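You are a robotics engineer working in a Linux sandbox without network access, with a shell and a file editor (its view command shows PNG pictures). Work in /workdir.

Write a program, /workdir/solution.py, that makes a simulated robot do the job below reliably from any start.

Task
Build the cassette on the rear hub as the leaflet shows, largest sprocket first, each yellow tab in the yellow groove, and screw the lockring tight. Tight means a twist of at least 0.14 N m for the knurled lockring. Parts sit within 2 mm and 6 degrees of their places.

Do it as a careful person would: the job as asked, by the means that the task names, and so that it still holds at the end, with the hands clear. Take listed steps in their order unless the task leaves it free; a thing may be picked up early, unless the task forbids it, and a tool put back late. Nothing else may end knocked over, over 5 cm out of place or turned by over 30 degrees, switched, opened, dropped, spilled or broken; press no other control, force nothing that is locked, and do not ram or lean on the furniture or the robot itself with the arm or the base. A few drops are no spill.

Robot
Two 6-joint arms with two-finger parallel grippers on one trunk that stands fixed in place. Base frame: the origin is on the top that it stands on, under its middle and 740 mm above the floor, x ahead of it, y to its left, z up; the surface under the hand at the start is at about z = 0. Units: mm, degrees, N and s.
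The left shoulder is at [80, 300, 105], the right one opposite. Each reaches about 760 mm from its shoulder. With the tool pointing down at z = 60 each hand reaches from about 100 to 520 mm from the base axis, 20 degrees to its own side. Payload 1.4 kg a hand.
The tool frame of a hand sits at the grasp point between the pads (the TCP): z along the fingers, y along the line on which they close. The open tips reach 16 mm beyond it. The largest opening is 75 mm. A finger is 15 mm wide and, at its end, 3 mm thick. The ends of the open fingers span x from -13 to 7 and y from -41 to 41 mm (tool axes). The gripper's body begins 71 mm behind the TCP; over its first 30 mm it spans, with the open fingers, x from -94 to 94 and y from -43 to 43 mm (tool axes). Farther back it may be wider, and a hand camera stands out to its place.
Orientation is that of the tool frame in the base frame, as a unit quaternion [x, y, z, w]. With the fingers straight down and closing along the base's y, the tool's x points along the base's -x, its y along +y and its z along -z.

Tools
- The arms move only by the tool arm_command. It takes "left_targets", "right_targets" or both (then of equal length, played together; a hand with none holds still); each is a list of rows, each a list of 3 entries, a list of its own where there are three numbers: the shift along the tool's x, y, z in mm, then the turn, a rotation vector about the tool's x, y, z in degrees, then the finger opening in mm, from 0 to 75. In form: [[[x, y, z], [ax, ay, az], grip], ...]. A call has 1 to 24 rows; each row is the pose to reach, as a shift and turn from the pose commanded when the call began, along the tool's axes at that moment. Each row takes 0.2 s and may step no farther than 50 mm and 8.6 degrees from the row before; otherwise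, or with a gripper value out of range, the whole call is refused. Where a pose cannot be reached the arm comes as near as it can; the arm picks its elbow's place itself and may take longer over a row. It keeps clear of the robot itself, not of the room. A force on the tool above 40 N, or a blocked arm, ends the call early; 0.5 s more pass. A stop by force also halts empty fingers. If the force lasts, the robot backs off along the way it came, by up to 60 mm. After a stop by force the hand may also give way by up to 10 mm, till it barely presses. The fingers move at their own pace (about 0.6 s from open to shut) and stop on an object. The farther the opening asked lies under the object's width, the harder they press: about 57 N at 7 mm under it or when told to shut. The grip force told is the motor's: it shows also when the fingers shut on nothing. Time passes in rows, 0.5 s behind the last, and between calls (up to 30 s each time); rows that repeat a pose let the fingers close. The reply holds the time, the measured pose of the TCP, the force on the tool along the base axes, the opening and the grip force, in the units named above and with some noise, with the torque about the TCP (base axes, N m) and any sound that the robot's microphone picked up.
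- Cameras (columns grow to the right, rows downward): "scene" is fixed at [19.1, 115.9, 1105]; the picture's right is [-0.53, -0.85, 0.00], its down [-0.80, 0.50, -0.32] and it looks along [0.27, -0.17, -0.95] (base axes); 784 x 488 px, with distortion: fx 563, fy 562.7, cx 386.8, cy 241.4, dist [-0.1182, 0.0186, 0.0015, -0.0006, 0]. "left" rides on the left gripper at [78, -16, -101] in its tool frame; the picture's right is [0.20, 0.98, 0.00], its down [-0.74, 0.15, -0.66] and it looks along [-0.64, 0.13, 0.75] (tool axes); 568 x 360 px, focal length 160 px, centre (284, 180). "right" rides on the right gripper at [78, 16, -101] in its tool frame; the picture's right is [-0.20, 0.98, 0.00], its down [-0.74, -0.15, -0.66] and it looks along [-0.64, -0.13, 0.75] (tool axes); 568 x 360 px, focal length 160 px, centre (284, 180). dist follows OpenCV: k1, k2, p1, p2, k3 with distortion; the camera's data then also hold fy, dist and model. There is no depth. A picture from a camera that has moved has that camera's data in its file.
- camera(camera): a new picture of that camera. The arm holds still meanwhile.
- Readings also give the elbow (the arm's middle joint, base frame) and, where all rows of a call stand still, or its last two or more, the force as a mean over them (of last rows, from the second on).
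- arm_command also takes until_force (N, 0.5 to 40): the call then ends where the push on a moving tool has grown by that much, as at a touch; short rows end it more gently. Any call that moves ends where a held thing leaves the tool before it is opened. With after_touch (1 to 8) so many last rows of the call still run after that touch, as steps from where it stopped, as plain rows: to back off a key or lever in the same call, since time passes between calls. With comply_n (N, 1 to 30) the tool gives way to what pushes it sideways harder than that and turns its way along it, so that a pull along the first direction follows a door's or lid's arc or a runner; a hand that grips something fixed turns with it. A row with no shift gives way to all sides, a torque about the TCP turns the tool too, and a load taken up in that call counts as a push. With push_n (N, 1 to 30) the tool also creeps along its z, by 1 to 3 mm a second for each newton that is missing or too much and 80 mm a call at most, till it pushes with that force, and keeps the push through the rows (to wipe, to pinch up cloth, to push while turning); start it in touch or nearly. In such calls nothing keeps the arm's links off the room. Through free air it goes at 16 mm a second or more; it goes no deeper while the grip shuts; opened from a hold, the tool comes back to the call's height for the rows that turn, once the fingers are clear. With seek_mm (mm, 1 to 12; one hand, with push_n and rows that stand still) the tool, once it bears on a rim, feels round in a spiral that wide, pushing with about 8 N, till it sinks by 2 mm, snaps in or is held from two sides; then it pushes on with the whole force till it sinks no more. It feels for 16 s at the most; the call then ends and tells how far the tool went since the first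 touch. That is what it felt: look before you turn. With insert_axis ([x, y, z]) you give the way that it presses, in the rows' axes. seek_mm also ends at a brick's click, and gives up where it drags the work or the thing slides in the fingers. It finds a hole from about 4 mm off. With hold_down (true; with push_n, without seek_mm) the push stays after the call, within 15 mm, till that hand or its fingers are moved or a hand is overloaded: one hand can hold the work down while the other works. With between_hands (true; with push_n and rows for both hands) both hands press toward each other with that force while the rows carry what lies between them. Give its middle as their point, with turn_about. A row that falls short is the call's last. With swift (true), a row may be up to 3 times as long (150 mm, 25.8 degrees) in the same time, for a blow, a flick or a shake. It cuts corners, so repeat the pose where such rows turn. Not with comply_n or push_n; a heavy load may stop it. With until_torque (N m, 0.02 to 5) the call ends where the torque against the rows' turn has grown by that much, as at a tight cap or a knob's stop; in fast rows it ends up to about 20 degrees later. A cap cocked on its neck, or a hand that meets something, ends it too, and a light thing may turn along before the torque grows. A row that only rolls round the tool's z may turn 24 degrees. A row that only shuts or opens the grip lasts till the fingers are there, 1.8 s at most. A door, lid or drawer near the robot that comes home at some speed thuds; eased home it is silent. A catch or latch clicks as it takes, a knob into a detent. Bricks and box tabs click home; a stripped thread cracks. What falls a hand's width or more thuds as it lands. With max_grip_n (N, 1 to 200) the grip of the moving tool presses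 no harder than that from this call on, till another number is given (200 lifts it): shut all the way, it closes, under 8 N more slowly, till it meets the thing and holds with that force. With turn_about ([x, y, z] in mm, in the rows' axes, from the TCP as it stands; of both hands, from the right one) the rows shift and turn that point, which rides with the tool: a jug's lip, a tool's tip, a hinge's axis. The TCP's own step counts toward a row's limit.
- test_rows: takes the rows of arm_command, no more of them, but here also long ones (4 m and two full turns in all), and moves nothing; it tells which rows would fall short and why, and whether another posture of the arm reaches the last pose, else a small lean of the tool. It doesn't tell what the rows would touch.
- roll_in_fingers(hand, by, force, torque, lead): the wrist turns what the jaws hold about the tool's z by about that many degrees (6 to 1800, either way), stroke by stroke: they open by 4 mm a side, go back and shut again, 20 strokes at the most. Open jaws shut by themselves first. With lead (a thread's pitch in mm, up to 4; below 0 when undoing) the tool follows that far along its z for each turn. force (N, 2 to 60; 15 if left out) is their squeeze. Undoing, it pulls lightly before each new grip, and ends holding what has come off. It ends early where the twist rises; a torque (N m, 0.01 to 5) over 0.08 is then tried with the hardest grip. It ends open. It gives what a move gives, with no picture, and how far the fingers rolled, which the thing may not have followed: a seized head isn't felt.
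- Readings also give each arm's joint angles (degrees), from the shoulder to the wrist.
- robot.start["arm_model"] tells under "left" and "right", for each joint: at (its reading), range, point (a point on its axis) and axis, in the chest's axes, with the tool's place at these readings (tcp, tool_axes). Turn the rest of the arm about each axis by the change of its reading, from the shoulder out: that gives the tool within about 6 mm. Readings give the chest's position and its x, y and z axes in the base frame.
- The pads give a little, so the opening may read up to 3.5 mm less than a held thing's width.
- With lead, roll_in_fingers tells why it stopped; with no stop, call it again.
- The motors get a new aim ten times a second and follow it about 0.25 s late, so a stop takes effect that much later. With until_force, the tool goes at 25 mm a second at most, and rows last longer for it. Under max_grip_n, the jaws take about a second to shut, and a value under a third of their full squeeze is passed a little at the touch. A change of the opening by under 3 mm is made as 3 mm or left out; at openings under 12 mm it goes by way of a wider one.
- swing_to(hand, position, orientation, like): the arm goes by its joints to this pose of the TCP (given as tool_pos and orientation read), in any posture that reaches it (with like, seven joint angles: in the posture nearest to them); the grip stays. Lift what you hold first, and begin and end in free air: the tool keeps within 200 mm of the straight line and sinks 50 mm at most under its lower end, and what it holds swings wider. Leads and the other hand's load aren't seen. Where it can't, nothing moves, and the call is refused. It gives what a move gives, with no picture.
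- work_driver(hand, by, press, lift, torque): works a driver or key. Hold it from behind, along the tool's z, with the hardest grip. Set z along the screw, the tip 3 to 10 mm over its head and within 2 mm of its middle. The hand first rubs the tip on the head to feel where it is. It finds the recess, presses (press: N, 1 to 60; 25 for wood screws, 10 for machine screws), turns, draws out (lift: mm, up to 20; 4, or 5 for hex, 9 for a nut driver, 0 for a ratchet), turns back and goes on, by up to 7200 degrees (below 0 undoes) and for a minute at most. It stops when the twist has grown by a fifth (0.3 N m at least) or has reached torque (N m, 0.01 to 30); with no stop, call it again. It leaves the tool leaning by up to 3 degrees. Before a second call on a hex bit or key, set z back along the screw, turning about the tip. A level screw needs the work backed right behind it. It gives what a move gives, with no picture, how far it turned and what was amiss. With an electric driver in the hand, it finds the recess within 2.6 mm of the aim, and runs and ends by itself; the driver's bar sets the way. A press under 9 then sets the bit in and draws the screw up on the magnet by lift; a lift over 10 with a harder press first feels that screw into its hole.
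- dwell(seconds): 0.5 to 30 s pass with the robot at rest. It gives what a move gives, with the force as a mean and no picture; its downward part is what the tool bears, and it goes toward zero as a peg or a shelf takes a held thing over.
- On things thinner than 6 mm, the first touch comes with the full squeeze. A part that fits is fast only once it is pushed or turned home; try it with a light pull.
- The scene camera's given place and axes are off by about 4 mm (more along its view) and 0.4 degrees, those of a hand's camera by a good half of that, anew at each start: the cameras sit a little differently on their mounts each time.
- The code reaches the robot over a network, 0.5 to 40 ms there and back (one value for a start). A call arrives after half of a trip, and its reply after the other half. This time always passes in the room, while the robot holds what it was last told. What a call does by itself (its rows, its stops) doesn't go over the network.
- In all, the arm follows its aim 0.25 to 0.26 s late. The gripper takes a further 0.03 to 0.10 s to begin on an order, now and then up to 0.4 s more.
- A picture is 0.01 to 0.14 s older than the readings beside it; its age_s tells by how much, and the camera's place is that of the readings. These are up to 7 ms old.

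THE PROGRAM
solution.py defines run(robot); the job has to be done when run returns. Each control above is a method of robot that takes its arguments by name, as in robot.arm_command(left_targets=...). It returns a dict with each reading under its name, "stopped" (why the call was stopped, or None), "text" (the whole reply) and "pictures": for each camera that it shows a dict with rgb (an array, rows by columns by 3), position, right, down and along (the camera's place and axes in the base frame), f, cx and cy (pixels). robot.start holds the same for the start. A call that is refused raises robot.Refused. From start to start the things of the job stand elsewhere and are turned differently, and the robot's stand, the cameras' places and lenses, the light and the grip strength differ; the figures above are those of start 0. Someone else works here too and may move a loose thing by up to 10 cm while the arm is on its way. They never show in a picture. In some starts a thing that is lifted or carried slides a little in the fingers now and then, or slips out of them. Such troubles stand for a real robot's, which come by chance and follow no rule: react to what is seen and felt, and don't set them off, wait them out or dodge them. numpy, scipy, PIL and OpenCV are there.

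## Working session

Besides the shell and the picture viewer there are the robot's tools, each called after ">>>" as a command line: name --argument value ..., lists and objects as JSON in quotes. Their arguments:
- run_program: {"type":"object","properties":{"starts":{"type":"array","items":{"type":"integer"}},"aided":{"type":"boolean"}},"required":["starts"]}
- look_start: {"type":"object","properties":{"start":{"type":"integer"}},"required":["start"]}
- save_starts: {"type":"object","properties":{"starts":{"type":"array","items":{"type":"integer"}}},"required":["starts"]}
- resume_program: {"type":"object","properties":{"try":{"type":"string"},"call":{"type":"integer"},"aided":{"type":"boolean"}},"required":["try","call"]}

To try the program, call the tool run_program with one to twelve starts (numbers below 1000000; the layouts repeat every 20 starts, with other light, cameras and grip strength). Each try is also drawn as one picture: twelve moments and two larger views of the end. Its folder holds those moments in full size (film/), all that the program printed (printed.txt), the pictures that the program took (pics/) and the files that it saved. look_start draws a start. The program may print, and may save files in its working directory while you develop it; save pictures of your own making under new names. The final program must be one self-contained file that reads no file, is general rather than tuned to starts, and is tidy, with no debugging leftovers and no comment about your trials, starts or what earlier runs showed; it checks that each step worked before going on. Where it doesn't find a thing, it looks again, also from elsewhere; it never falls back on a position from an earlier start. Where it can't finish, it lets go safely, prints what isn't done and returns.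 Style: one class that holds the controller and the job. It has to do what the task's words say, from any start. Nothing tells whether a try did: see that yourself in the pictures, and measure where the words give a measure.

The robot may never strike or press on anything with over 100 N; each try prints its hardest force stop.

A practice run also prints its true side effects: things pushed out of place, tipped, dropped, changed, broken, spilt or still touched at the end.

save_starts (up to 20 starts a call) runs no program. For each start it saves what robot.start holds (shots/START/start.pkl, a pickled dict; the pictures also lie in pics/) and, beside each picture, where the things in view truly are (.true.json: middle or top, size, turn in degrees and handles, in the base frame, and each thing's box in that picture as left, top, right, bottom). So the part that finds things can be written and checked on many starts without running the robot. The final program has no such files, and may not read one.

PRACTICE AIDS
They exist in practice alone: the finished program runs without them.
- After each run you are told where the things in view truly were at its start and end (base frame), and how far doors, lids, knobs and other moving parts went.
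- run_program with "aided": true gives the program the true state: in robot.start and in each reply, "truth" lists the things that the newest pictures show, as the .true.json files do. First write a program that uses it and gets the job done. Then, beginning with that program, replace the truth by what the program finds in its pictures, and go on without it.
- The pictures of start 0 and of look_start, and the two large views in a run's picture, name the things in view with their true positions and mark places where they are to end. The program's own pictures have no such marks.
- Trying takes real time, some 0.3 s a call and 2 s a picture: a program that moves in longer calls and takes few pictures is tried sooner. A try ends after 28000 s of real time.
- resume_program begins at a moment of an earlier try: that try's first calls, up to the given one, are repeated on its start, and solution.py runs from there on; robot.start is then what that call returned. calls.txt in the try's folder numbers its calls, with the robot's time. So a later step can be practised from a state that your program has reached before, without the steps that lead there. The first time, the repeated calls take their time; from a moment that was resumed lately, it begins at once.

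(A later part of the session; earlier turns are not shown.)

>>> run_program --starts '[100,101,102,103,104,105,106,107,109,111,113,118]' --aided true

```text
start 100: the program ran to its end; ended at 1152 s after 815 calls; force stops 0; side effects: none; picture: runs/054_start100/film.png
truly, at the start (base frame, mm): twenty eight tooth sprocket middle [425.0, 185.0, 17.0], turned -82.0 degrees; cassette spacer middle [226.0, 94.0, 17.0], turned -90.0 degrees; twenty six tooth sprocket middle [428.0, -448.0, 17.0], turned -104.0 degrees; cassette spacer middle [226.0, 19.0, 17.0], turned -90.0 degrees; twenty four tooth sprocket middle [435.0, 40.0, 17.0], turned -85.0 degrees; cassette spacer middle [226.0, -56.0, 17.0], turned -90.0 degrees; twenty two tooth sprocket middle [438.0, -310.0, 17.0], turned -73.0 degrees; cassette spacer middle [226.0, -131.0, 17.0], turned -90.0 degrees; twenty tooth sprocket middle [285.0, 200.0, 17.0], turned -99.0 degrees; cassette spacer middle [226.0, -206.0, 17.0], turned -90.0 degrees; eighteen tooth sprocket middle [295.0, -465.0, 17.0], turned -78.0 degrees; cassette spacer middle [226.0, -281.0, 17.0], turned -90.0 degrees; sixteen tooth sprocket middle [310.0, 85.0, 17.0], turned -96.0 degrees; fourteen tooth sprocket middle [320.0, -358.0, 17.0], turned -106.0 degrees; twelve tooth sprocket middle [320.0, -8.0, 18.0], turned -80.0 degrees; knurled lockring middle [329.0, -265.0, 15.0], turned 86.0 degrees
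truly, at the end (base frame, mm): twenty eight tooth sprocket middle [351.0, -130.0, 106.0], turned -90.0 degrees; twenty six tooth sprocket middle [351.0, -130.0, 110.0], turned -90.0 degrees; twenty four tooth sprocket middle [351.0, -130.0, 114.0], turned -90.0 degrees; twenty two tooth sprocket middle [351.0, -130.0, 119.0], turned -90.0 degrees; twenty tooth sprocket middle [351.0, -130.0, 123.0], turned -90.0 degrees; cassette spacer middle [351.0, -131.0, 125.0], turned -39.0 degrees; eighteen tooth sprocket middle [351.0, -130.0, 127.0], turned -90.0 degrees; cassette spacer middle [351.0, -131.0, 129.0], turned -30.0 degrees; sixteen tooth sprocket middle [351.0, -130.0, 131.0], turned -90.0 degrees; cassette spacer middle [351.0, -131.0, 133.0], turned -89.0 degrees; fourteen tooth sprocket middle [351.0, -130.0, 136.0], turned -89.0 degrees; twelve tooth sprocket middle [351.0, -130.0, 139.0], turned -89.0 degrees; knurled lockring middle [351.0, -130.0, 144.0], turned 121.0 degrees; rear hub middle [351.0, -130.0, 79.0], turned -90.0 degrees; cassette board middle [350.0, -130.0, 8.0], turned -90.0 degrees; green plug middle [402.0, -730.0, 7.0], turned -90.0 degrees
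 2016 z8.9 T0.17 ; stroke 2100 z8.6 T0.18 ; STOP 806 the torque grew by the amount aske; stroke 2184 z8.6 T0.47 [];DONE

start 101: the program ran to its end; ended at 1124 s after 582 calls; force stops 0; side effects: none; picture: runs/054_start101/film.png
truly, at the start (base frame, mm): twenty eight tooth sprocket middle [425.0, 285.0, 17.0], turned -82.0 degrees; cassette spacer middle [226.0, 194.0, 17.0], turned -90.0 degrees; twenty six tooth sprocket middle [428.0, -348.0, 17.0], turned -104.0 degrees; cassette spacer middle [226.0, 119.0, 17.0], turned -90.0 degrees; twenty four tooth sprocket middle [435.0, 140.0, 17.0], turned -85.0 degrees; cassette spacer middle [226.0, 44.0, 17.0], turned -90.0 degrees; twenty two tooth sprocket middle [438.0, -210.0, 17.0], turned -73.0 degrees; cassette spacer middle [226.0, -31.0, 17.0], turned -90.0 degrees; twenty tooth sprocket middle [285.0, 300.0, 17.0], turned -99.0 degrees; cassette spacer middle [226.0, -106.0, 17.0], turned -90.0 degrees; eighteen tooth sprocket middle [295.0, -365.0, 17.0], turned -78.0 degrees; cassette spacer middle [226.0, -181.0, 17.0], turned -90.0 degrees; sixteen tooth sprocket middle [310.0, 185.0, 17.0], turned -96.0 degrees; cassette spacer middle [226.0, -256.0, 17.0], turned -90.0 degrees; fourteen tooth sprocket middle [320.0, -258.0, 17.0], turned -106.0 degrees; twelve tooth sprocket middle [320.0, 92.0, 18.0], turned -80.0 degrees
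truly, at the end (base frame, mm): twenty eight tooth sprocket middle [351.0, -30.0, 109.0], turned -90.0 degrees; cassette spacer middle [350.0, -30.0, 111.0], turned -127.0 degrees; twenty six tooth sprocket middle [428.0, -348.0, 17.0], turned -104.0 degrees; cassette spacer middle [349.0, -27.0, 136.0], turned -99.0 degrees; twenty four tooth sprocket middle [393.0, 29.0, 30.0], turned -138.0 degrees; cassette spacer middle [226.0, 44.0, 17.0], turned -90.0 degrees; twenty two tooth sprocket middle [438.0, -210.0, 17.0], turned -73.0 degrees; cassette spacer middle [226.0, -31.0, 17.0], turned -90.0 degrees; twenty tooth sprocket middle [285.0, 300.0, 17.0], turned -99.0 degrees; cassette spacer middle [226.0, -106.0, 17.0], turned -90.0 degrees; eighteen tooth sprocket middle [295.0, -365.0, 17.0], turned -78.0 degrees; cassette spacer middle [226.0, -181.0, 17.0], turned -90.0 degrees; sixteen tooth sprocket middle [310.0, 185.0, 17.0], turned -96.0 degrees; cassette spacer middle [226.0, -256.0, 17.0], turned -90.0 degrees; fourteen tooth sprocket middle [320.0, -258.0, 17.0], turned -106.0 degrees; twelve tooth sprocket middle [320.0, 93.0, 18.0], turned -80.0 degrees
-tooth sprocket: it was not found
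24-tooth sprocket: it was not found
TROUBLE the 24-tooth sprocket could not be fitted

start 102: the program ran to its end; ended at 1311 s after 930 calls; force stops 0; side effects: none; picture: runs/054_start102/film.png
truly, at the start (base frame, mm): twenty eight tooth sprocket middle [425.0, 335.0, 17.0], turned -82.0 degrees; cassette spacer middle [226.0, 244.0, 17.0], turned -90.0 degrees; twenty six tooth sprocket middle [428.0, -298.0, 17.0], turned -104.0 degrees; cassette spacer middle [226.0, 169.0, 17.0], turned -90.0 degrees; twenty four tooth sprocket middle [435.0, 190.0, 17.0], turned -85.0 degrees; cassette spacer middle [226.0, 94.0, 17.0], turned -90.0 degrees; twenty two tooth sprocket middle [438.0, -160.0, 17.0], turned -73.0 degrees; cassette spacer middle [226.0, 19.0, 17.0], turned -90.0 degrees; twenty tooth sprocket middle [285.0, 350.0, 17.0], turned -99.0 degrees; cassette spacer middle [226.0, -56.0, 17.0], turned -90.0 degrees; eighteen tooth sprocket middle [295.0, -315.0, 17.0], turned -78.0 degrees; cassette spacer middle [226.0, -131.0, 17.0], turned -90.0 degrees; sixteen tooth sprocket middle [310.0, 235.0, 17.0], turned -96.0 degrees; cassette spacer middle [226.0, -206.0, 17.0], turned -90.0 degrees; fourteen tooth sprocket middle [320.0, -208.0, 17.0], turned -106.0 degrees; twelve tooth sprocket middle [320.0, 142.0, 18.0], turned -80.0 degrees
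truly, at the end (base frame, mm): twenty eight tooth sprocket middle [351.0, 20.0, 106.0], turned -90.0 degrees; twenty six tooth sprocket middle [350.0, 20.0, 110.0], turned -90.0 degrees; twenty four tooth sprocket middle [351.0, 20.0, 114.0], turned -90.0 degrees; twenty two tooth sprocket middle [351.0, 20.0, 119.0], turned -90.0 degrees; twenty tooth sprocket middle [350.0, 20.0, 123.0], turned -90.0 degrees; eighteen tooth sprocket middle [350.0, 20.0, 127.0], turned -90.0 degrees; sixteen tooth sprocket middle [351.0, 20.0, 131.0], turned -90.0 degrees; fourteen tooth sprocket middle [351.0, 20.0, 136.0], turned -89.0 degrees; twelve tooth sprocket middle [351.0, 20.0, 139.0], turned -89.0 degrees; knurled lockring middle [351.0, 20.0, 144.0], turned 1.0 degrees; green lead middle [286.0, -610.0, 3.0]; green plug middle [402.0, -580.0, 7.0], turned -90.0 degrees; green plug middle [402.0, -640.0, 7.0], turned -90.0 degrees; red lead middle [286.0, -734.0, 3.0]; red plug middle [402.0, -704.0, 7.0], turned -90.0 degrees; rear hub middle [351.0, 20.0, 79.0], turned -90.0 degrees
es 84 16; stroke 1932 z9.2 T0.19 ; stroke 2016 z8.9 T0.22 []; stroke 2100 z8.6 T0.22 []; stroke 2184 z8.4 T0.47 [];DONE

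start 103: the program ran to its end; ended at 609 s after 308 calls; force stops 0; side effects: none; picture: runs/054_start103/film.png
truly, at the start (base frame, mm): twenty eight tooth sprocket middle [425.0, 185.0, 17.0], turned -82.0 degrees; cassette spacer middle [226.0, 94.0, 17.0], turned -90.0 degrees; twenty six tooth sprocket middle [428.0, -448.0, 17.0], turned -104.0 degrees; cassette spacer middle [226.0, 19.0, 17.0], turned -90.0 degrees; twenty four tooth sprocket middle [435.0, 40.0, 17.0], turned -85.0 degrees; cassette spacer middle [226.0, -56.0, 17.0], turned -90.0 degrees; twenty two tooth sprocket middle [438.0, -310.0, 17.0], turned -73.0 degrees; cassette spacer middle [226.0, -131.0, 17.0], turned -90.0 degrees; twenty tooth sprocket middle [285.0, 200.0, 17.0], turned -99.0 degrees; cassette spacer middle [226.0, -206.0, 17.0], turned -90.0 degrees; eighteen tooth sprocket middle [295.0, -465.0, 17.0], turned -78.0 degrees; cassette spacer middle [226.0, -281.0, 17.0], turned -90.0 degrees; sixteen tooth sprocket middle [310.0, 85.0, 17.0], turned -96.0 degrees; cassette spacer middle [226.0, -356.0, 17.0], turned -90.0 degrees; fourteen tooth sprocket middle [320.0, -358.0, 17.0], turned -106.0 degrees; twelve tooth sprocket middle [320.0, -8.0, 18.0], turned -80.0 degrees
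truly, at the end (base frame, mm): twenty eight tooth sprocket middle [350.0, -130.0, 106.0], turned -90.0 degrees; cassette spacer middle [350.0, -131.0, 108.0], turned -99.0 degrees; twenty six tooth sprocket middle [428.0, -448.0, 17.0], turned -104.0 degrees; cassette spacer middle [226.0, 19.0, 17.0], turned -90.0 degrees; twenty four tooth sprocket middle [435.0, 40.0, 17.0], turned -85.0 degrees; cassette spacer middle [226.0, -56.0, 17.0], turned -90.0 degrees; twenty two tooth sprocket middle [438.0, -310.0, 17.0], turned -73.0 degrees; cassette spacer middle [226.0, -131.0, 17.0], turned -90.0 degrees; twenty tooth sprocket middle [285.0, 200.0, 17.0], turned -99.0 degrees; cassette spacer middle [226.0, -206.0, 17.0], turned -90.0 degrees; eighteen tooth sprocket middle [295.0, -465.0, 17.0], turned -78.0 degrees; cassette spacer middle [226.0, -281.0, 17.0], turned -90.0 degrees; sixteen tooth sprocket middle [310.0, 85.0, 17.0], turned -96.0 degrees; cassette spacer middle [226.0, -356.0, 17.0], turned -90.0 degrees; fourteen tooth sprocket middle [320.0, -358.0, 17.0], turned -106.0 degrees; twelve tooth sprocket middle [320.0, -8.0, 18.0], turned -80.0 degrees
17.0], -104.0, 0)] want 110.3
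 other 0.47 6.3 3.1 -23.2 -2.8 -3.4 2.2;TROUBLE the 26-tooth sprocket could not be fitted

start 104: the program ran to its end; ended at 1152 s after 835 calls; force stops 0; side effects: none; picture: runs/054_start104/film.png
truly, at the start (base frame, mm): twenty eight tooth sprocket middle [375.0, 285.0, 17.0], turned -82.0 degrees; cassette spacer middle [176.0, 194.0, 17.0], turned -90.0 degrees; twenty six tooth sprocket middle [378.0, -348.0, 17.0], turned -104.0 degrees; cassette spacer middle [176.0, 119.0, 17.0], turned -90.0 degrees; twenty four tooth sprocket middle [385.0, 140.0, 17.0], turned -85.0 degrees; cassette spacer middle [176.0, 44.0, 17.0], turned -90.0 degrees; twenty two tooth sprocket middle [388.0, -210.0, 17.0], turned -73.0 degrees; cassette spacer middle [176.0, -31.0, 17.0], turned -90.0 degrees; twenty tooth sprocket middle [235.0, 300.0, 17.0], turned -99.0 degrees; cassette spacer middle [176.0, -106.0, 17.0], turned -90.0 degrees; eighteen tooth sprocket middle [245.0, -365.0, 17.0], turned -78.0 degrees; cassette spacer middle [176.0, -181.0, 17.0], turned -90.0 degrees; sixteen tooth sprocket middle [260.0, 185.0, 17.0], turned -96.0 degrees; cassette spacer middle [176.0, -256.0, 17.0], turned -90.0 degrees; fourteen tooth sprocket middle [270.0, -258.0, 17.0], turned -106.0 degrees; twelve tooth sprocket middle [270.0, 92.0, 18.0], turned -80.0 degrees
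truly, at the end (base frame, mm): twenty eight tooth sprocket middle [301.0, -30.0, 106.0], turned -90.0 degrees; twenty six tooth sprocket middle [301.0, -30.0, 110.0], turned -91.0 degrees; twenty four tooth sprocket middle [301.0, -30.0, 114.0], turned -90.0 degrees; twenty two tooth sprocket middle [301.0, -30.0, 119.0], turned -90.0 degrees; twenty tooth sprocket middle [301.0, -30.0, 123.0], turned -90.0 degrees; eighteen tooth sprocket middle [301.0, -30.0, 127.0], turned -90.0 degrees; sixteen tooth sprocket middle [302.0, -30.0, 131.0], turned -90.0 degrees; fourteen tooth sprocket middle [301.0, -30.0, 136.0], turned -89.0 degrees; twelve tooth sprocket middle [301.0, -30.0, 139.0], turned -89.0 degrees; knurled lockring middle [301.0, -30.0, 144.0], turned 43.0 degrees; green plug middle [352.0, -630.0, 7.0], turned -90.0 degrees; green lead middle [236.0, -660.0, 3.0]; green plug middle [352.0, -690.0, 7.0], turned -90.0 degrees; red plug middle [352.0, -754.0, 7.0], turned -90.0 degrees; rear hub middle [301.0, -30.0, 79.0], turned -90.0 degrees; red lead middle [236.0, -784.0, 3.0]
 2016 z8.8 T0.18 ; stroke 2100 z8.5 T0.15 ; STOP 825 the torque grew by the amount aske; stroke 2184 z8.3 T0.42 [];DONE

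start 105: the program ran to its end; ended at 666 s after 461 calls; force stops 0; side effects: none; picture: runs/054_start105/film.png
truly, at the start (base frame, mm): twenty eight tooth sprocket middle [425.0, 235.0, 17.0], turned -82.0 degrees; twenty six tooth sprocket middle [428.0, -398.0, 17.0], turned -104.0 degrees; cassette spacer middle [226.0, 69.0, 17.0], turned -90.0 degrees; twenty four tooth sprocket middle [435.0, 90.0, 17.0], turned -85.0 degrees; cassette spacer middle [226.0, -6.0, 17.0], turned -90.0 degrees; twenty two tooth sprocket middle [438.0, -260.0, 17.0], turned -73.0 degrees; cassette spacer middle [226.0, -81.0, 17.0], turned -90.0 degrees; twenty tooth sprocket middle [285.0, 250.0, 17.0], turned -99.0 degrees; cassette spacer middle [226.0, -156.0, 17.0], turned -90.0 degrees; eighteen tooth sprocket middle [295.0, -415.0, 17.0], turned -78.0 degrees; cassette spacer middle [226.0, -231.0, 17.0], turned -90.0 degrees; sixteen tooth sprocket middle [310.0, 135.0, 17.0], turned -96.0 degrees; cassette spacer middle [226.0, -306.0, 17.0], turned -90.0 degrees; fourteen tooth sprocket middle [320.0, -308.0, 17.0], turned -106.0 degrees; twelve tooth sprocket middle [320.0, 42.0, 18.0], turned -80.0 degrees; knurled lockring middle [331.0, -186.0, 15.0], turned -20.0 degrees
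truly, at the end (base frame, mm): twenty eight tooth sprocket middle [407.0, -71.0, 58.0], turned -78.0 degrees; twenty six tooth sprocket middle [452.0, 293.0, 13.0], turned -79.0 degrees; cassette spacer middle [227.0, 70.0, 17.0], turned -90.0 degrees; twenty four tooth sprocket middle [436.0, 90.0, 17.0], turned -85.0 degrees; cassette spacer middle [226.0, -5.0, 17.0], turned -90.0 degrees; twenty two tooth sprocket middle [438.0, -260.0, 17.0], turned -73.0 degrees; cassette spacer middle [226.0, -80.0, 17.0], turned -90.0 degrees; twenty tooth sprocket middle [286.0, 250.0, 17.0], turned -99.0 degrees; cassette spacer middle [226.0, -155.0, 17.0], turned -90.0 degrees; eighteen tooth sprocket middle [295.0, -415.0, 17.0], turned -78.0 degrees; cassette spacer middle [226.0, -230.0, 17.0], turned -90.0 degrees; cassette spacer middle [226.0, -305.0, 17.0], turned -90.0 degrees; fourteen tooth sprocket middle [320.0, -308.0, 17.0], turned -106.0 degrees; twelve tooth sprocket middle [320.0, 43.0, 18.0], turned -80.0 degrees; knurled lockring middle [331.0, -186.0, 15.0], turned -20.0 degrees; green lead middle [286.0, -710.0, 3.0]
e; g -10.4 p-9.1;28-tooth sprocket: it was not where it had been seen
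TROUBLE the 28-tooth sprocket could not be fitted

start 106: the program ran to its end; ended at 1225 s after 960 calls; force stops 0; side effects: rear hub is still touched; picture: runs/054_start106/film.png
truly, at the start (base frame, mm): twenty eight tooth sprocket middle [425.0, 235.0, 17.0], turned -82.0 degrees; cassette spacer middle [226.0, 144.0, 17.0], turned -90.0 degrees; twenty six tooth sprocket middle [428.0, -398.0, 17.0], turned -104.0 degrees; cassette spacer middle [226.0, 69.0, 17.0], turned -90.0 degrees; twenty four tooth sprocket middle [435.0, 90.0, 17.0], turned -85.0 degrees; cassette spacer middle [226.0, -6.0, 17.0], turned -90.0 degrees; twenty two tooth sprocket middle [438.0, -260.0, 17.0], turned -73.0 degrees; cassette spacer middle [226.0, -81.0, 17.0], turned -90.0 degrees; twenty tooth sprocket middle [285.0, 250.0, 17.0], turned -99.0 degrees; cassette spacer middle [226.0, -156.0, 17.0], turned -90.0 degrees; eighteen tooth sprocket middle [295.0, -415.0, 17.0], turned -78.0 degrees; cassette spacer middle [226.0, -231.0, 17.0], turned -90.0 degrees; sixteen tooth sprocket middle [310.0, 135.0, 17.0], turned -96.0 degrees; cassette spacer middle [226.0, -306.0, 17.0], turned -90.0 degrees; fourteen tooth sprocket middle [320.0, -308.0, 17.0], turned -106.0 degrees; twelve tooth sprocket middle [320.0, 42.0, 18.0], turned -80.0 degrees
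truly, at the end (base frame, mm): twenty eight tooth sprocket middle [345.0, -77.0, 106.0], turned -89.0 degrees; twenty six tooth sprocket middle [345.0, -77.0, 110.0], turned -89.0 degrees; twenty four tooth sprocket middle [345.0, -77.0, 114.0], turned -89.0 degrees; twenty two tooth sprocket middle [345.0, -77.0, 119.0], turned -88.0 degrees; twenty tooth sprocket middle [345.0, -77.0, 123.0], turned -89.0 degrees; cassette spacer middle [345.0, -78.0, 125.0], turned -93.0 degrees; eighteen tooth sprocket middle [345.0, -77.0, 127.0], turned -89.0 degrees; cassette spacer middle [225.0, -230.0, 17.0], turned -90.0 degrees; sixteen tooth sprocket middle [309.0, 136.0, 17.0], turned -96.0 degrees; cassette spacer middle [225.0, -305.0, 17.0], turned -90.0 degrees; fourteen tooth sprocket middle [319.0, -307.0, 17.0], turned -106.0 degrees; twelve tooth sprocket middle [319.0, 43.0, 18.0], turned -80.0 degrees; knurled lockring middle [297.0, -192.0, 15.0], turned 58.0 degrees; rear hub middle [345.0, -77.0, 79.0], turned -89.0 degrees; cassette board middle [349.0, -79.0, 8.0], turned -90.0 degrees; cassette leaflet middle [626.0, -76.0, 133.0], turned -92.0 degrees
r14,-20 slack4.5;18-tooth sprocket: it was not where it had been seen
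TROUBLE the 18-tooth sprocket could not be fitted

start 107: the program ran to its end; ended at 1392 s after 1017 calls; force stops 1, the hardest at 40 N; side effects: none; picture: runs/054_start107/film.png
truly, at the start (base frame, mm): twenty eight tooth sprocket middle [425.0, 235.0, 17.0], turned -82.0 degrees; cassette spacer middle [226.0, 144.0, 17.0], turned -90.0 degrees; twenty six tooth sprocket middle [428.0, -398.0, 17.0], turned -104.0 degrees; cassette spacer middle [226.0, 69.0, 17.0], turned -90.0 degrees; twenty four tooth sprocket middle [435.0, 90.0, 17.0], turned -85.0 degrees; cassette spacer middle [226.0, -6.0, 17.0], turned -90.0 degrees; twenty two tooth sprocket middle [438.0, -260.0, 17.0], turned -73.0 degrees; cassette spacer middle [226.0, -81.0, 17.0], turned -90.0 degrees; twenty tooth sprocket middle [285.0, 250.0, 17.0], turned -99.0 degrees; cassette spacer middle [226.0, -156.0, 17.0], turned -90.0 degrees; eighteen tooth sprocket middle [295.0, -415.0, 17.0], turned -78.0 degrees; cassette spacer middle [226.0, -231.0, 17.0], turned -90.0 degrees; sixteen tooth sprocket middle [310.0, 135.0, 17.0], turned -96.0 degrees; cassette spacer middle [226.0, -306.0, 17.0], turned -90.0 degrees; fourteen tooth sprocket middle [320.0, -308.0, 17.0], turned -106.0 degrees; twelve tooth sprocket middle [320.0, 42.0, 18.0], turned -80.0 degrees
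truly, at the end (base frame, mm): twenty eight tooth sprocket middle [351.0, -80.0, 106.0], turned -90.0 degrees; twenty six tooth sprocket middle [351.0, -80.0, 110.0], turned -90.0 degrees; twenty four tooth sprocket middle [351.0, -80.0, 114.0], turned -90.0 degrees; twenty two tooth sprocket middle [351.0, -80.0, 119.0], turned -90.0 degrees; twenty tooth sprocket middle [352.0, -80.0, 123.0], turned -90.0 degrees; cassette spacer middle [351.0, -81.0, 125.0], turned -93.0 degrees; eighteen tooth sprocket middle [351.0, -80.0, 127.0], turned -90.0 degrees; cassette spacer middle [352.0, -81.0, 129.0], turned -53.0 degrees; sixteen tooth sprocket middle [351.0, -80.0, 131.0], turned -90.0 degrees; cassette spacer middle [352.0, -80.0, 133.0], turned -13.0 degrees; fourteen tooth sprocket middle [351.0, -80.0, 136.0], turned -90.0 degrees; twelve tooth sprocket middle [351.0, -80.0, 139.0], turned -90.0 degrees; knurled lockring middle [351.0, -80.0, 144.0], turned -162.0 degrees; green lead middle [286.0, -710.0, 3.0]; rear hub middle [351.0, -80.0, 79.0], turned -90.0 degrees; cassette board middle [351.0, -80.0, 8.0], turned -90.0 degrees
2016 z8.8 T0.17 ; stroke 2100 z8.5 T0.17 ; STOP 1008 the torque grew by the amount aske; stroke 2184 z8.4 T0.47 [];DONE

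start 109: the program ran to its end; ended at 1283 s after 885 calls; force stops 0; side effects: none; picture: runs/054_start109/film.png
truly, at the start (base frame, mm): twenty eight tooth sprocket middle [425.0, 285.0, 17.0], turned -82.0 degrees; cassette spacer middle [226.0, 194.0, 17.0], turned -90.0 degrees; twenty six tooth sprocket middle [428.0, -348.0, 17.0], turned -104.0 degrees; cassette spacer middle [226.0, 119.0, 17.0], turned -90.0 degrees; twenty four tooth sprocket middle [435.0, 140.0, 17.0], turned -85.0 degrees; cassette spacer middle [226.0, 44.0, 17.0], turned -90.0 degrees; twenty two tooth sprocket middle [438.0, -210.0, 17.0], turned -73.0 degrees; cassette spacer middle [226.0, -31.0, 17.0], turned -90.0 degrees; twenty tooth sprocket middle [285.0, 300.0, 17.0], turned -99.0 degrees; cassette spacer middle [226.0, -106.0, 17.0], turned -90.0 degrees; eighteen tooth sprocket middle [295.0, -365.0, 17.0], turned -78.0 degrees; cassette spacer middle [226.0, -181.0, 17.0], turned -90.0 degrees; sixteen tooth sprocket middle [310.0, 185.0, 17.0], turned -96.0 degrees; cassette spacer middle [226.0, -256.0, 17.0], turned -90.0 degrees; fourteen tooth sprocket middle [320.0, -258.0, 17.0], turned -106.0 degrees; twelve tooth sprocket middle [320.0, 92.0, 18.0], turned -80.0 degrees
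truly, at the end (base frame, mm): twenty eight tooth sprocket middle [351.0, -30.0, 106.0], turned -90.0 degrees; twenty six tooth sprocket middle [351.0, -30.0, 110.0], turned -90.0 degrees; twenty four tooth sprocket middle [351.0, -30.0, 114.0], turned -90.0 degrees; twenty two tooth sprocket middle [351.0, -30.0, 119.0], turned -90.0 degrees; twenty tooth sprocket middle [351.0, -30.0, 123.0], turned -90.0 degrees; eighteen tooth sprocket middle [351.0, -30.0, 127.0], turned -90.0 degrees; sixteen tooth sprocket middle [351.0, -30.0, 131.0], turned -90.0 degrees; fourteen tooth sprocket middle [351.0, -30.0, 136.0], turned -89.0 degrees; twelve tooth sprocket middle [351.0, -30.0, 139.0], turned -89.0 degrees; knurled lockring middle [351.0, -30.0, 144.0], turned -47.0 degrees; green lead middle [286.0, -660.0, 3.0]; green plug middle [402.0, -630.0, 7.0], turned -90.0 degrees; green plug middle [402.0, -690.0, 7.0], turned -90.0 degrees; red lead middle [286.0, -784.0, 3.0]; red plug middle [402.0, -754.0, 7.0], turned -90.0 degrees; rear hub middle [351.0, -30.0, 79.0], turned -90.0 degrees
 2016 z8.7 T0.15 ; stroke 2100 z8.3 T0.12 ; STOP 876 the torque grew by the amount aske; stroke 2184 z8.3 T0.45 [];DONE

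start 111: the program ran to its end; ended at 324 s after 223 calls; force stops 0; side effects: cog is still touched; picture: runs/054_start111/film.png
truly, at the start (base frame, mm): twenty eight tooth sprocket middle [425.0, 285.0, 17.0], turned -82.0 degrees; cassette spacer middle [226.0, 194.0, 17.0], turned -90.0 degrees; twenty six tooth sprocket middle [428.0, -348.0, 17.0], turned -104.0 degrees; cassette spacer middle [226.0, 119.0, 17.0], turned -90.0 degrees; twenty four tooth sprocket middle [435.0, 140.0, 17.0], turned -85.0 degrees; cassette spacer middle [226.0, 44.0, 17.0], turned -90.0 degrees; twenty two tooth sprocket middle [438.0, -210.0, 17.0], turned -73.0 degrees; cassette spacer middle [226.0, -31.0, 17.0], turned -90.0 degrees; twenty tooth sprocket middle [285.0, 300.0, 17.0], turned -99.0 degrees; cassette spacer middle [226.0, -106.0, 17.0], turned -90.0 degrees; eighteen tooth sprocket middle [295.0, -365.0, 17.0], turned -78.0 degrees; cassette spacer middle [226.0, -181.0, 17.0], turned -90.0 degrees; sixteen tooth sprocket middle [310.0, 185.0, 17.0], turned -96.0 degrees; cassette spacer middle [226.0, -256.0, 17.0], turned -90.0 degrees; fourteen tooth sprocket middle [320.0, -258.0, 17.0], turned -106.0 degrees; twelve tooth sprocket middle [320.0, 92.0, 18.0], turned -80.0 degrees
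truly, at the end (base frame, mm): twenty eight tooth sprocket middle [416.0, 283.0, 30.0], turned -81.0 degrees; cassette spacer middle [226.0, 194.0, 17.0], turned -90.0 degrees; twenty six tooth sprocket middle [428.0, -348.0, 17.0], turned -104.0 degrees; cassette spacer middle [226.0, 119.0, 17.0], turned -90.0 degrees; twenty four tooth sprocket middle [435.0, 140.0, 17.0], turned -85.0 degrees; cassette spacer middle [226.0, 44.0, 17.0], turned -90.0 degrees; twenty two tooth sprocket middle [438.0, -210.0, 17.0], turned -73.0 degrees; cassette spacer middle [226.0, -31.0, 17.0], turned -90.0 degrees; twenty tooth sprocket middle [285.0, 300.0, 17.0], turned -99.0 degrees; cassette spacer middle [226.0, -106.0, 17.0], turned -90.0 degrees; eighteen tooth sprocket middle [295.0, -365.0, 17.0], turned -78.0 degrees; cassette spacer middle [226.0, -181.0, 17.0], turned -90.0 degrees; sixteen tooth sprocket middle [310.0, 185.0, 17.0], turned -96.0 degrees; cassette spacer middle [226.0, -256.0, 17.0], turned -90.0 degrees; fourteen tooth sprocket middle [320.0, -258.0, 17.0], turned -106.0 degrees; twelve tooth sprocket middle [320.0, 92.0, 18.0], turned -80.0 degrees
 [('418.0 283.0 17.0', -81.0, 0)];#213 28 l14,140 rescue; g -1.1 p1.5;TROUBLE the 28-tooth sprocket could not be fitted

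start 113: the program ran to its end; ended at 843 s after 1400 calls; force stops 0; side effects: none; picture: runs/054_start113/film.png
truly, at the start (base frame, mm): twenty eight tooth sprocket middle [375.0, 135.0, 17.0], turned -82.0 degrees; cassette spacer middle [176.0, 44.0, 17.0], turned -90.0 degrees; twenty six tooth sprocket middle [378.0, -498.0, 17.0], turned -104.0 degrees; cassette spacer middle [176.0, -31.0, 17.0], turned -90.0 degrees; twenty four tooth sprocket middle [385.0, -10.0, 17.0], turned -85.0 degrees; cassette spacer middle [176.0, -106.0, 17.0], turned -90.0 degrees; twenty two tooth sprocket middle [388.0, -360.0, 17.0], turned -73.0 degrees; cassette spacer middle [176.0, -181.0, 17.0], turned -90.0 degrees; twenty tooth sprocket middle [235.0, 150.0, 17.0], turned -99.0 degrees; cassette spacer middle [176.0, -256.0, 17.0], turned -90.0 degrees; eighteen tooth sprocket middle [245.0, -515.0, 17.0], turned -78.0 degrees; cassette spacer middle [176.0, -331.0, 17.0], turned -90.0 degrees; sixteen tooth sprocket middle [260.0, 35.0, 17.0], turned -96.0 degrees; cassette spacer middle [176.0, -406.0, 17.0], turned -90.0 degrees; fourteen tooth sprocket middle [270.0, -408.0, 17.0], turned -106.0 degrees; twelve tooth sprocket middle [270.0, -58.0, 18.0], turned -80.0 degrees
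truly, at the end (base frame, mm): twenty eight tooth sprocket middle [300.0, -180.0, 106.0], turned -90.0 degrees; cassette spacer middle [300.0, -181.0, 108.0], turned -101.0 degrees; twenty six tooth sprocket middle [301.0, -180.0, 110.0], turned -90.0 degrees; cassette spacer middle [300.0, -181.0, 112.0], turned -101.0 degrees; twenty four tooth sprocket middle [300.0, -180.0, 114.0], turned -90.0 degrees; cassette spacer middle [300.0, -181.0, 117.0], turned -83.0 degrees; twenty two tooth sprocket middle [300.0, -180.0, 119.0], turned -90.0 degrees; cassette spacer middle [301.0, -181.0, 121.0], turned -59.0 degrees; twenty tooth sprocket middle [300.0, -180.0, 123.0], turned -90.0 degrees; eighteen tooth sprocket middle [300.0, -180.0, 127.0], turned -90.0 degrees; cassette spacer middle [173.0, -327.0, 17.0], turned -81.0 degrees; sixteen tooth sprocket middle [260.0, 35.0, 17.0], turned -96.0 degrees; cassette spacer middle [176.0, -406.0, 17.0], turned -90.0 degrees; fourteen tooth sprocket middle [270.0, -408.0, 17.0], turned -106.0 degrees; twelve tooth sprocket middle [270.0, -58.0, 18.0], turned -80.0 degrees; knurled lockring middle [241.0, -278.0, 15.0], turned -83.0 degrees
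 RuntimeError('too many calls')
                      ^^^^^^^^^^^^^^^^^^^^^^^^^^^^^^^^^^^^
RuntimeError: too many calls

start 118: the program ran to its end; ended at 1092 s after 733 calls; force stops 0; side effects: none; picture: runs/054_start118/film.png
truly, at the start (base frame, mm): twenty eight tooth sprocket middle [375.0, 285.0, 17.0], turned -82.0 degrees; cassette spacer middle [176.0, 194.0, 17.0], turned -90.0 degrees; twenty six tooth sprocket middle [378.0, -348.0, 17.0], turned -104.0 degrees; cassette spacer middle [176.0, 119.0, 17.0], turned -90.0 degrees; twenty four tooth sprocket middle [385.0, 140.0, 17.0], turned -85.0 degrees; cassette spacer middle [176.0, 44.0, 17.0], turned -90.0 degrees; twenty two tooth sprocket middle [388.0, -210.0, 17.0], turned -73.0 degrees; cassette spacer middle [176.0, -31.0, 17.0], turned -90.0 degrees; twenty tooth sprocket middle [235.0, 300.0, 17.0], turned -99.0 degrees; cassette spacer middle [176.0, -106.0, 17.0], turned -90.0 degrees; eighteen tooth sprocket middle [245.0, -365.0, 17.0], turned -78.0 degrees; cassette spacer middle [176.0, -181.0, 17.0], turned -90.0 degrees; sixteen tooth sprocket middle [260.0, 185.0, 17.0], turned -96.0 degrees; cassette spacer middle [176.0, -256.0, 17.0], turned -90.0 degrees; fourteen tooth sprocket middle [270.0, -258.0, 17.0], turned -106.0 degrees; twelve tooth sprocket middle [270.0, 92.0, 18.0], turned -80.0 degrees
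truly, at the end (base frame, mm): twenty eight tooth sprocket middle [301.0, -30.0, 106.0], turned -90.0 degrees; twenty six tooth sprocket middle [301.0, -30.0, 110.0], turned -90.0 degrees; twenty four tooth sprocket middle [301.0, -30.0, 114.0], turned -90.0 degrees; twenty two tooth sprocket middle [301.0, -30.0, 119.0], turned -90.0 degrees; twenty tooth sprocket middle [301.0, -30.0, 123.0], turned -90.0 degrees; eighteen tooth sprocket middle [301.0, -30.0, 127.0], turned -90.0 degrees; sixteen tooth sprocket middle [301.0, -30.0, 131.0], turned -90.0 degrees; fourteen tooth sprocket middle [301.0, -30.0, 136.0], turned -90.0 degrees; twelve tooth sprocket middle [301.0, -30.0, 139.0], turned -90.0 degrees; knurled lockring middle [301.0, -30.0, 144.0], turned 6.0 degrees; green lead middle [236.0, -660.0, 3.0]; green plug middle [352.0, -630.0, 7.0], turned -90.0 degrees; green plug middle [352.0, -690.0, 7.0], turned -90.0 degrees; red plug middle [352.0, -754.0, 7.0], turned -90.0 degrees; rear hub middle [301.0, -30.0, 79.0], turned -90.0 degrees; red lead middle [236.0, -784.0, 3.0]
016 z8.7 T0.25 []; stroke 2100 z8.5 T0.18 ; STOP 706 the torque grew by the amount aske; stroke 2184 z8.5 T0.49 [];DONE
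```

```bash
cd /workdir; for s in 111 103 105 101; do echo "== $s"; cat runs/054_start$s/log.txt | cut -c1-600 | head -c 4000; echo; done
```

```text
== 111
#29 28 l14,-20 rescue; g -1.1 p1.5; spotted 13 417.8 276.8 16.9 y-82 t0 [('422.0 285.0 17.0', -81.0, 0)];#50 28 l14,-60 rescue; g -1.1 p2.0; spotted 19 417.7 275.3 16.9 y-82 t0 [('421.0 283.0 17.0', -81.0, 0)];#72 28 l14,-20 rescue; g -1.1 p1.9; spotted 25 418.9 274.8 16.9 y-82 t0 [('422.0 282.0 17.0', -81.0, 0)];#93 28 l14,60 rescue; g -1.1 p1.4; spotted 31 417.4 276.0 16.9 y-83 t0 [('420.0 283.0 17.0', -81.0, 0)];#113 28 l14,-20 rescue; g -1.1 p2.1; STOP 127 the held thing left the tool; the ;28-tooth sprocket: it slipped out of the fingers
 spotted 36 418.4 274.2 16.9 y-81 t0 [('421.0 281.0 17.0', -80.0, 0)];#132 28 l14,20 rescue; g -1.1 p1.7; spotted 42 418.7 275.8 16.9 y-83 t0 [('421.0 283.0 17.0', -82.0, 0)];#153 28 l14,-60 rescue; g -1.1 p2.1; STOP 170 the held thing left the tool; the ;28-tooth sprocket: it slipped out of the fingers
 spotted 47 418.4 275.1 16.9 y-84 t0 [('420.0 282.0 17.0', -83.0, 0)];#174 28 l14,100 rescue; g -1.1 p1.9; spotted 53 417.9 275.9 16.9 y-83 t0 [('419.0 283.0 17.0', -81.0, 0)];#194 28 l14,-100 rescue; g -1.1 p1.6; spotted 59 417.7 275.0 16.9 y-83 t0 [('418.0 283.0 17.0', -81.0, 0)];#213 28 l14,140 rescue; g -1.1 p1.5;TROUBLE the 28-tooth sprocket could not be fitted

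== 103
#32 28 l32,20; g -1.3 p1.5; level -0.7 -0.9 0.7 0.4 5.7; hooked -0.7 -0.9 0.7 0.4 5.7 -0.2 p0.8; rel 16 0.85 -0.4 
#62 sp r14,40; g -1.3 p1.5; hooked 0.7 -0.1 -4.8 -0.4 -0.7 -0.1 p1.8; rel 24 1.00 -0.4 
 rel 25 0.38 1.6 TRUE [([428.0, -448.0, 17.0], -104.0, 0)] want 110.3
 other 0.41 5.8 2.6 -20.3 -1.1 -1.6 0.5; rel 26 0.54 1.1 TRUE [([428.0, -448.0, 17.0], -104.0, 0)] want 110.3
 other 0.60 1.6 -1.3 -24.4 -2.9 0.0 -12.0; rel 28 0.39 0.9 TRUE [([428.0, -448.0, 17.0], -104.0, 0)] want 110.3
 other 0.44 6.5 3.2 -22.7 -2.7 -3.4 1.9; rel 29 0.37 1.3 TRUE [([428.0, -448.0, 17.0], -104.0, 0)] want 110.3
 other 0.45 5.7 2.8 -20.6 -2.7 -4.1 1.5; rel 30 0.57 1.0 TRUE [([428.0, -448.0, 17.0], -104.0, 0)] want 110.3
 other 0.64 2.7 -0.9 -24.9 -3.4 2.8 -10.1; rel 32 0.38 1.0 TRUE [([428.0, -448.0, 17.0], -104.0, 0)] want 110.3
 other 0.44 6.5 2.9 -22.8 -2.4 -4.0 1.8; rel 33 0.38 1.9 TRUE [([428.0, -448.0, 17.0], -104.0, 0)] want 110.3
 other 0.45 6.0 2.6 -19.7 -1.9 -4.2 1.2; rel 34 0.52 1.3 TRUE [([428.0, -448.0, 17.0], -104.0, 0)] want 110.3
 other 0.60 2.3 -1.1 -25.0 -3.4 1.6 -10.6; rel 36 0.38 1.1 TRUE [([428.0, -448.0, 17.0], -104.0, 0)] want 110.3
 other 0.44 6.3 3.1 -22.9 -2.5 -3.7 1.7; rel 37 0.37 1.7 TRUE [([428.0, -448.0, 17.0], -104.0, 0)] want 110.3
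 other 0.42 5.7 2.7 -20.1 -1.8 -2.2 0.8; rel 38 0.53 0.7 TRUE [([428.0, -448.0, 17.0], -104.0, 0)] want 110.3
 other 0.60 2.2 -1.1 -25.0 -3.3 1.3 -10.7; rel 40 0.38 1.6 TRUE [([428.0, -448.0, 17.0], -104.0, 0)] want 110.3
 other 0.45 6.6 2.9 -22.9 -2.6 -3.5 2.3; rel 41 0.38 1.4 TRUE [([428.0, -448.0, 17.0], -104.0, 0)] want 110.3
 other 0.41 6.2 2.3 -20.0 -1.3 -2.6 1.2; rel 42 0.53 0.6 TRUE [([428.0, -448.0, 17.0], -104.0, 0)] want 110.3
 other 0.58 1.7 -1.3 -24.9 -2.8 -0.2 -11.9; rel 44 0.37 1.2 TRUE [([428.0, -448.0, 17.0], -104.0, 0)] want 110.3
 other 0.46 6.3 3.1 -23.0 -2.6 -3.3 2.0; rel 45 0.39 1.8 TRUE [([428.0, -448.0, 17.0], -104.0, 0)] want 110.3
 other 0.44 5.7 2.9 -20.6 -2.2 -2.8 1.0; rel 46 0.49 0.8 TRUE [([428.0, -448.0, 17.0], -104.0, 0)] want 110.3
 other 0.58 2.9 -0.6 -25.7 -3.4 2.4 -10.4; rel 48 0.37 1.6 TRUE [([428.0, -448.0, 17.0], -104.0, 0)] want 110.3
 other 0.44 6.4 3.2 -22.5 -2.8 -3.8 1.8; rel 49 0.37 1.6 TRUE [([428.0, -448.0, 17.0], -104.0, 0)] want 110.3
 other 0.43 6.3 2.7 -19.5 -1.2 -3.4 1.1; rel 50 0.49 1.2 TRUE [([428.0, -448.0, 17.0], -104.0, 0)] want 110.3
 other 0.59 2.2 -1.1 -25.6 -2.8 0.8 -10.8; rel 52 0.37 0.7 TRUE [([428.0, -448.0, 17.0], -104.0, 0)] want 110.3
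 other 0.42 6.9 2.8 -22.6 -1.6 -3.1 1.3; rel 53 0.38 1.5 TRUE [([428.0, -448.0, 17.0], -104.0, 0)] want 110.3
 other 0.42 6.1 2.4 -20.1 -1.4 -1.4 1.0; rel 54 0.54 0.9 TRUE [([428.0, -448.0, 17.0], -104.0, 0)] want 110.3
 other 0.60 3.0 -2.4 -24.6 -1.8 1.5 -9.5; rel 56 0.38 1.3 TRUE [([428.0, -448.0, 17.0], -104.0, 0)] want 110.3
 other 0.47 6.1 3.2 -23.4 -3.7 -3.0 2.6; rel 57 0.39 1.9 TRUE [([428.0, -448.0, 17.0], -104.0, 0)] want 110.3
 other 0.43 5.3 2.8 -20.8 -2.1 -2.8 1.0; rel 58 0.51 1.0 TRUE [([428.0, -448.0, 17.0], -104.0, 0)] want 110.3
 other 0.62 3.1 -0.3 -26.0 -3.5 2.7 -10.0; rel 60 0.38 1.2 TRUE [([428.0, -448.0, 17.0], -104.0, 0)] want 110.3
 other 0.45 6.4 3.0 -22.9 -2.5 -3.2 2.0; rel 61 0.36 1.4 TRUE [([428.0, -448.0, 17.0], -104.0, 0)] want 110.3
 other 0.42 5.8 2.7 -19.8 -2.2 -2.2 1.1; rel 62 0.56 0.9 TRUE [([428.0, -448.0, 17.0], -104.0, 0)] want 110.3
 other 0.63 3.0 -0.9 -26.0 -2.7 1.9 -10.2; rel 64 0.39 0.8 TRUE [([428.0, -448.0, 17.0], -104.0, 0)] want 110.3
 other 0.46 6.2 2.9 -23.3 -2.6 -3.4 2.2; rel 65 0.38 1.5 TRUE [([428.0, -448.0, 17.0], -104.0, 0)] want 110.3
 other 0.45 6.3 2.7 -19.4 -1.6 -3.1 1.1; rel 66 0.55 0.9 TRUE [([428.0, -448.0, 17.0], -104.0, 0)] want 110.3
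 other 0.62 2.7 -0.7 -25.5 -3.3 1.8 -10.4; rel 68 0.39 1.1 TRUE [([428.0, -448.0, 17.0], -104.0, 0)] want 110.3
 other 0.46 6.3 3.1 -22.9 -2.8 -3.2 2.1; rel 69 0.38 1.8 TRUE [([428.0, -448.0, 17.0], -104.0, 0)] want 110.3
 other 0.45 5.4 2.8 -21.1 -2.6 -2.2 1.3; rel 70 0.50 0.7 TRUE [([428.0, -44
== 105
#32 28 l24,20; g -1.3 p1.5; STOP 74 the held thing left the tool; the ;28-tooth sprocket: it slipped out of the fingers
 rel 15 0.28 4.5 TRUE [([369.0, -73.0, 127.0], -68.0, 68)] want 106.0
 other 0.31 -3.9 -0.4 -2.0 2.6 -5.0 4.2; rel 16 0.33 -5.0 TRUE [([369.0, -73.0, 127.0], -66.0, 68)] want 106.0
 other 0.30 -4.5 -0.5 0.7 11.6 -3.4 -3.2; spotted 18 419.7 -68.6 30.6 y262 t27 [('369.0 -73.0 127.0', -66.0, 68)];#92 28 l38,60;28-tooth sprocket: it was not where it had been seen
 spotted 27 425.9 -409.3 4.7 y251 t5 [('368.0 -73.0 127.0', -71.0, 67)];28-tooth sprocket: no grip reaches it
 spotted 29 423.1 -411.1 4.7 y256 t4 [('368.0 -73.0 127.0', -71.0, 67)];28-tooth sprocket: no grip reaches it
 spotted 30 422.1 -406.5 11.5 y248 t5 [('368.0 -73.0 127.0', -71.0, 67)];#134 28 r14,100; g -3.0 p1.0; g -2.9 p1.4;28-tooth sprocket: it has slid in the fingers
  SHORT 168 arm can: row 1 (row 1: the arm can't take that pose from this posture; short by 0.0 mm and 4.0 degrees)
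 spotted 39 430.5 232.5 1.9 y-77 t7 [('404.0 -71.0 60.0', -78.0, 59)];#175 28 l14,60 rescue; g -10.2 p-6.0;28-tooth sprocket: it was not where it had been seen
 spotted 47 451.8 221.9 6.0 y-78 t5 [('404.0 -71.0 59.0', -80.0, 59)];#217 28 l14,20 rescue; g -10.2 p-7.3; g -10.2 p-6.9; g -10.4 p-7.4; g -10.2 p-6.9;28-tooth sprocket: the grip was not good
#321 28 l14,-20 rescue;28-tooth sprocket: it was not where it had been seen
 spotted 60 436.5 249.3 5.9 y-73 t3 [('405.0 -71.0 59.0', -79.0, 58)];#330 28 l14,-140 rescue; g -10.1 p-12.5; g -10.1 p-12.0; g -9.3 p-12.5; g -9.4 p-12.6;28-tooth sprocket: the grip was not good
#357 28 l14,-100 rescue;28-tooth sprocket: it was not where it had been seen
 spotted 73 445.7 272.4 3.0 y-69 t7 [('405.0 -71.0 59.0', -79.0, 58)];#365 28 l14,-60 rescue; g -2.0 p-1.2; g -2.9 p-2.5; g -3.2 p-2.6; g -3.2 p-1.4;28-tooth sprocket: the grip was not good
#430 28 l14,100 rescue; g -10.4 p-9.1;28-tooth sprocket: it was not where it had been seen
TROUBLE the 28-tooth sprocket could not be fitted

== 101
#40 28 l16,20; g -1.4 p1.1; level 0.7 -0.7 0.9 -0.6 5.5; level -8.1 -1.4 3.7 0.8 6.8; hooked -8.1 -1.4 3.7 0.8 6.8 0.7 p0.8; level 1.2 -0.1 0.2 -0.4 6.0; level -0.5 -0.2 0.4 -0.1 5.0; hooked -0.5 -0.2 0.4 -0.1 5.0 0.4 p0.9; rel 22 0.94 0.4 
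#85 sp l14,-10; g -0.7 p2.6; hooked 0.2 0.1 -6.6 0.7 0.6 0.2 p2.9; rel 30 1.00 -0.3 
 rel 31 0.42 1.7 TRUE [([428.0, -348.0, 17.0], -104.0, 0)] want 110.3
 other 0.44 2.4 1.9 -19.5 5.0 -4.8 3.5; rel 32 0.56 0.9 TRUE [([428.0, -348.0, 17.0], -104.0, 0)] want 110.3
 other 0.55 0.3 -2.5 -24.4 -3.5 -2.2 64.6;#124 sp l16,-40; g -1.2 p2.7; hooked -7.3 0.1 -7.7 -0.1 0.0 -1.2 p2.4; hooked -6.7 0.6 -10.2 -0.5 9.4 -0.6 p5.7; hooked -4.9 0.4 -7.1 0.2 0.6 -1.1 p4.5; hooked -4.6 0.2 -9.0 -0.1 11.3 -0.4 p7.9;spacer: its teeth did not mesh
 spotted 47 234.7 112.3 11.9 y93 t16 [('233.0 113.0 16.0', -96.0, 17)];#190 sp l16,-30; g -1.9 p0.2; hooked 0.5 -0.9 -5.1 0.2 0.8 0.2 p0.4; rel 55 0.78 -0.9 TRUE [([348.0, -26.0, 137.0], -109.0, 40)] want 112.5
#225 24 l16,20; g -1.2 p1.6; level 1.9 1.9 1.5 0.5 5.4; level 1.2 2.5 1.6 1.1 5.6;24-tooth sprocket: it slipped out of the fingers
 STOP 285 the held thing left the tool; the ; rel 64 0.29 -2.8 TRUE [([406.0, 32.0, 20.0], -141.0, 11)] want 114.6
 other 0.35 8.3 3.9 -14.4 -0.8 -0.5 6.0; rel 65 0.43 -4.0 TRUE [([406.0, 32.0, 20.0], -141.0, 11)] want 114.6
 other 0.42 13.3 -4.2 -2.6 -9.5 30.2 -27.6;24-tooth sprocket: it was not found
 rel 78 0.30 -0.7 TRUE [([406.0, 32.0, 20.0], -141.0, 11)] want 114.6
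 other 0.35 7.3 3.6 -18.0 -0.9 -1.5 3.5; rel 79 0.39 -2.8 TRUE [([406.0, 32.0, 20.0], -141.0, 11)] want 114.6
 other 0.44 0.8 1.9 -2.7 -26.3 -7.6 -24.3; spotted 87 406.3 33.3 20.5 y219 t11 [('406.0 32.0 20.0', -141.0, 11)];#378 24 l26,60; g -1.5 p1.8; STOP 398 the held thing left the tool; the ;24-tooth sprocket: it slipped out of the fingers
24-tooth sprocket: it was not found
24-tooth sprocket: it was not found
24-tooth sprocket: it was not found
24-tooth sprocket: it was not found
TROUBLE the 24-tooth sprocket could not be fitted
```

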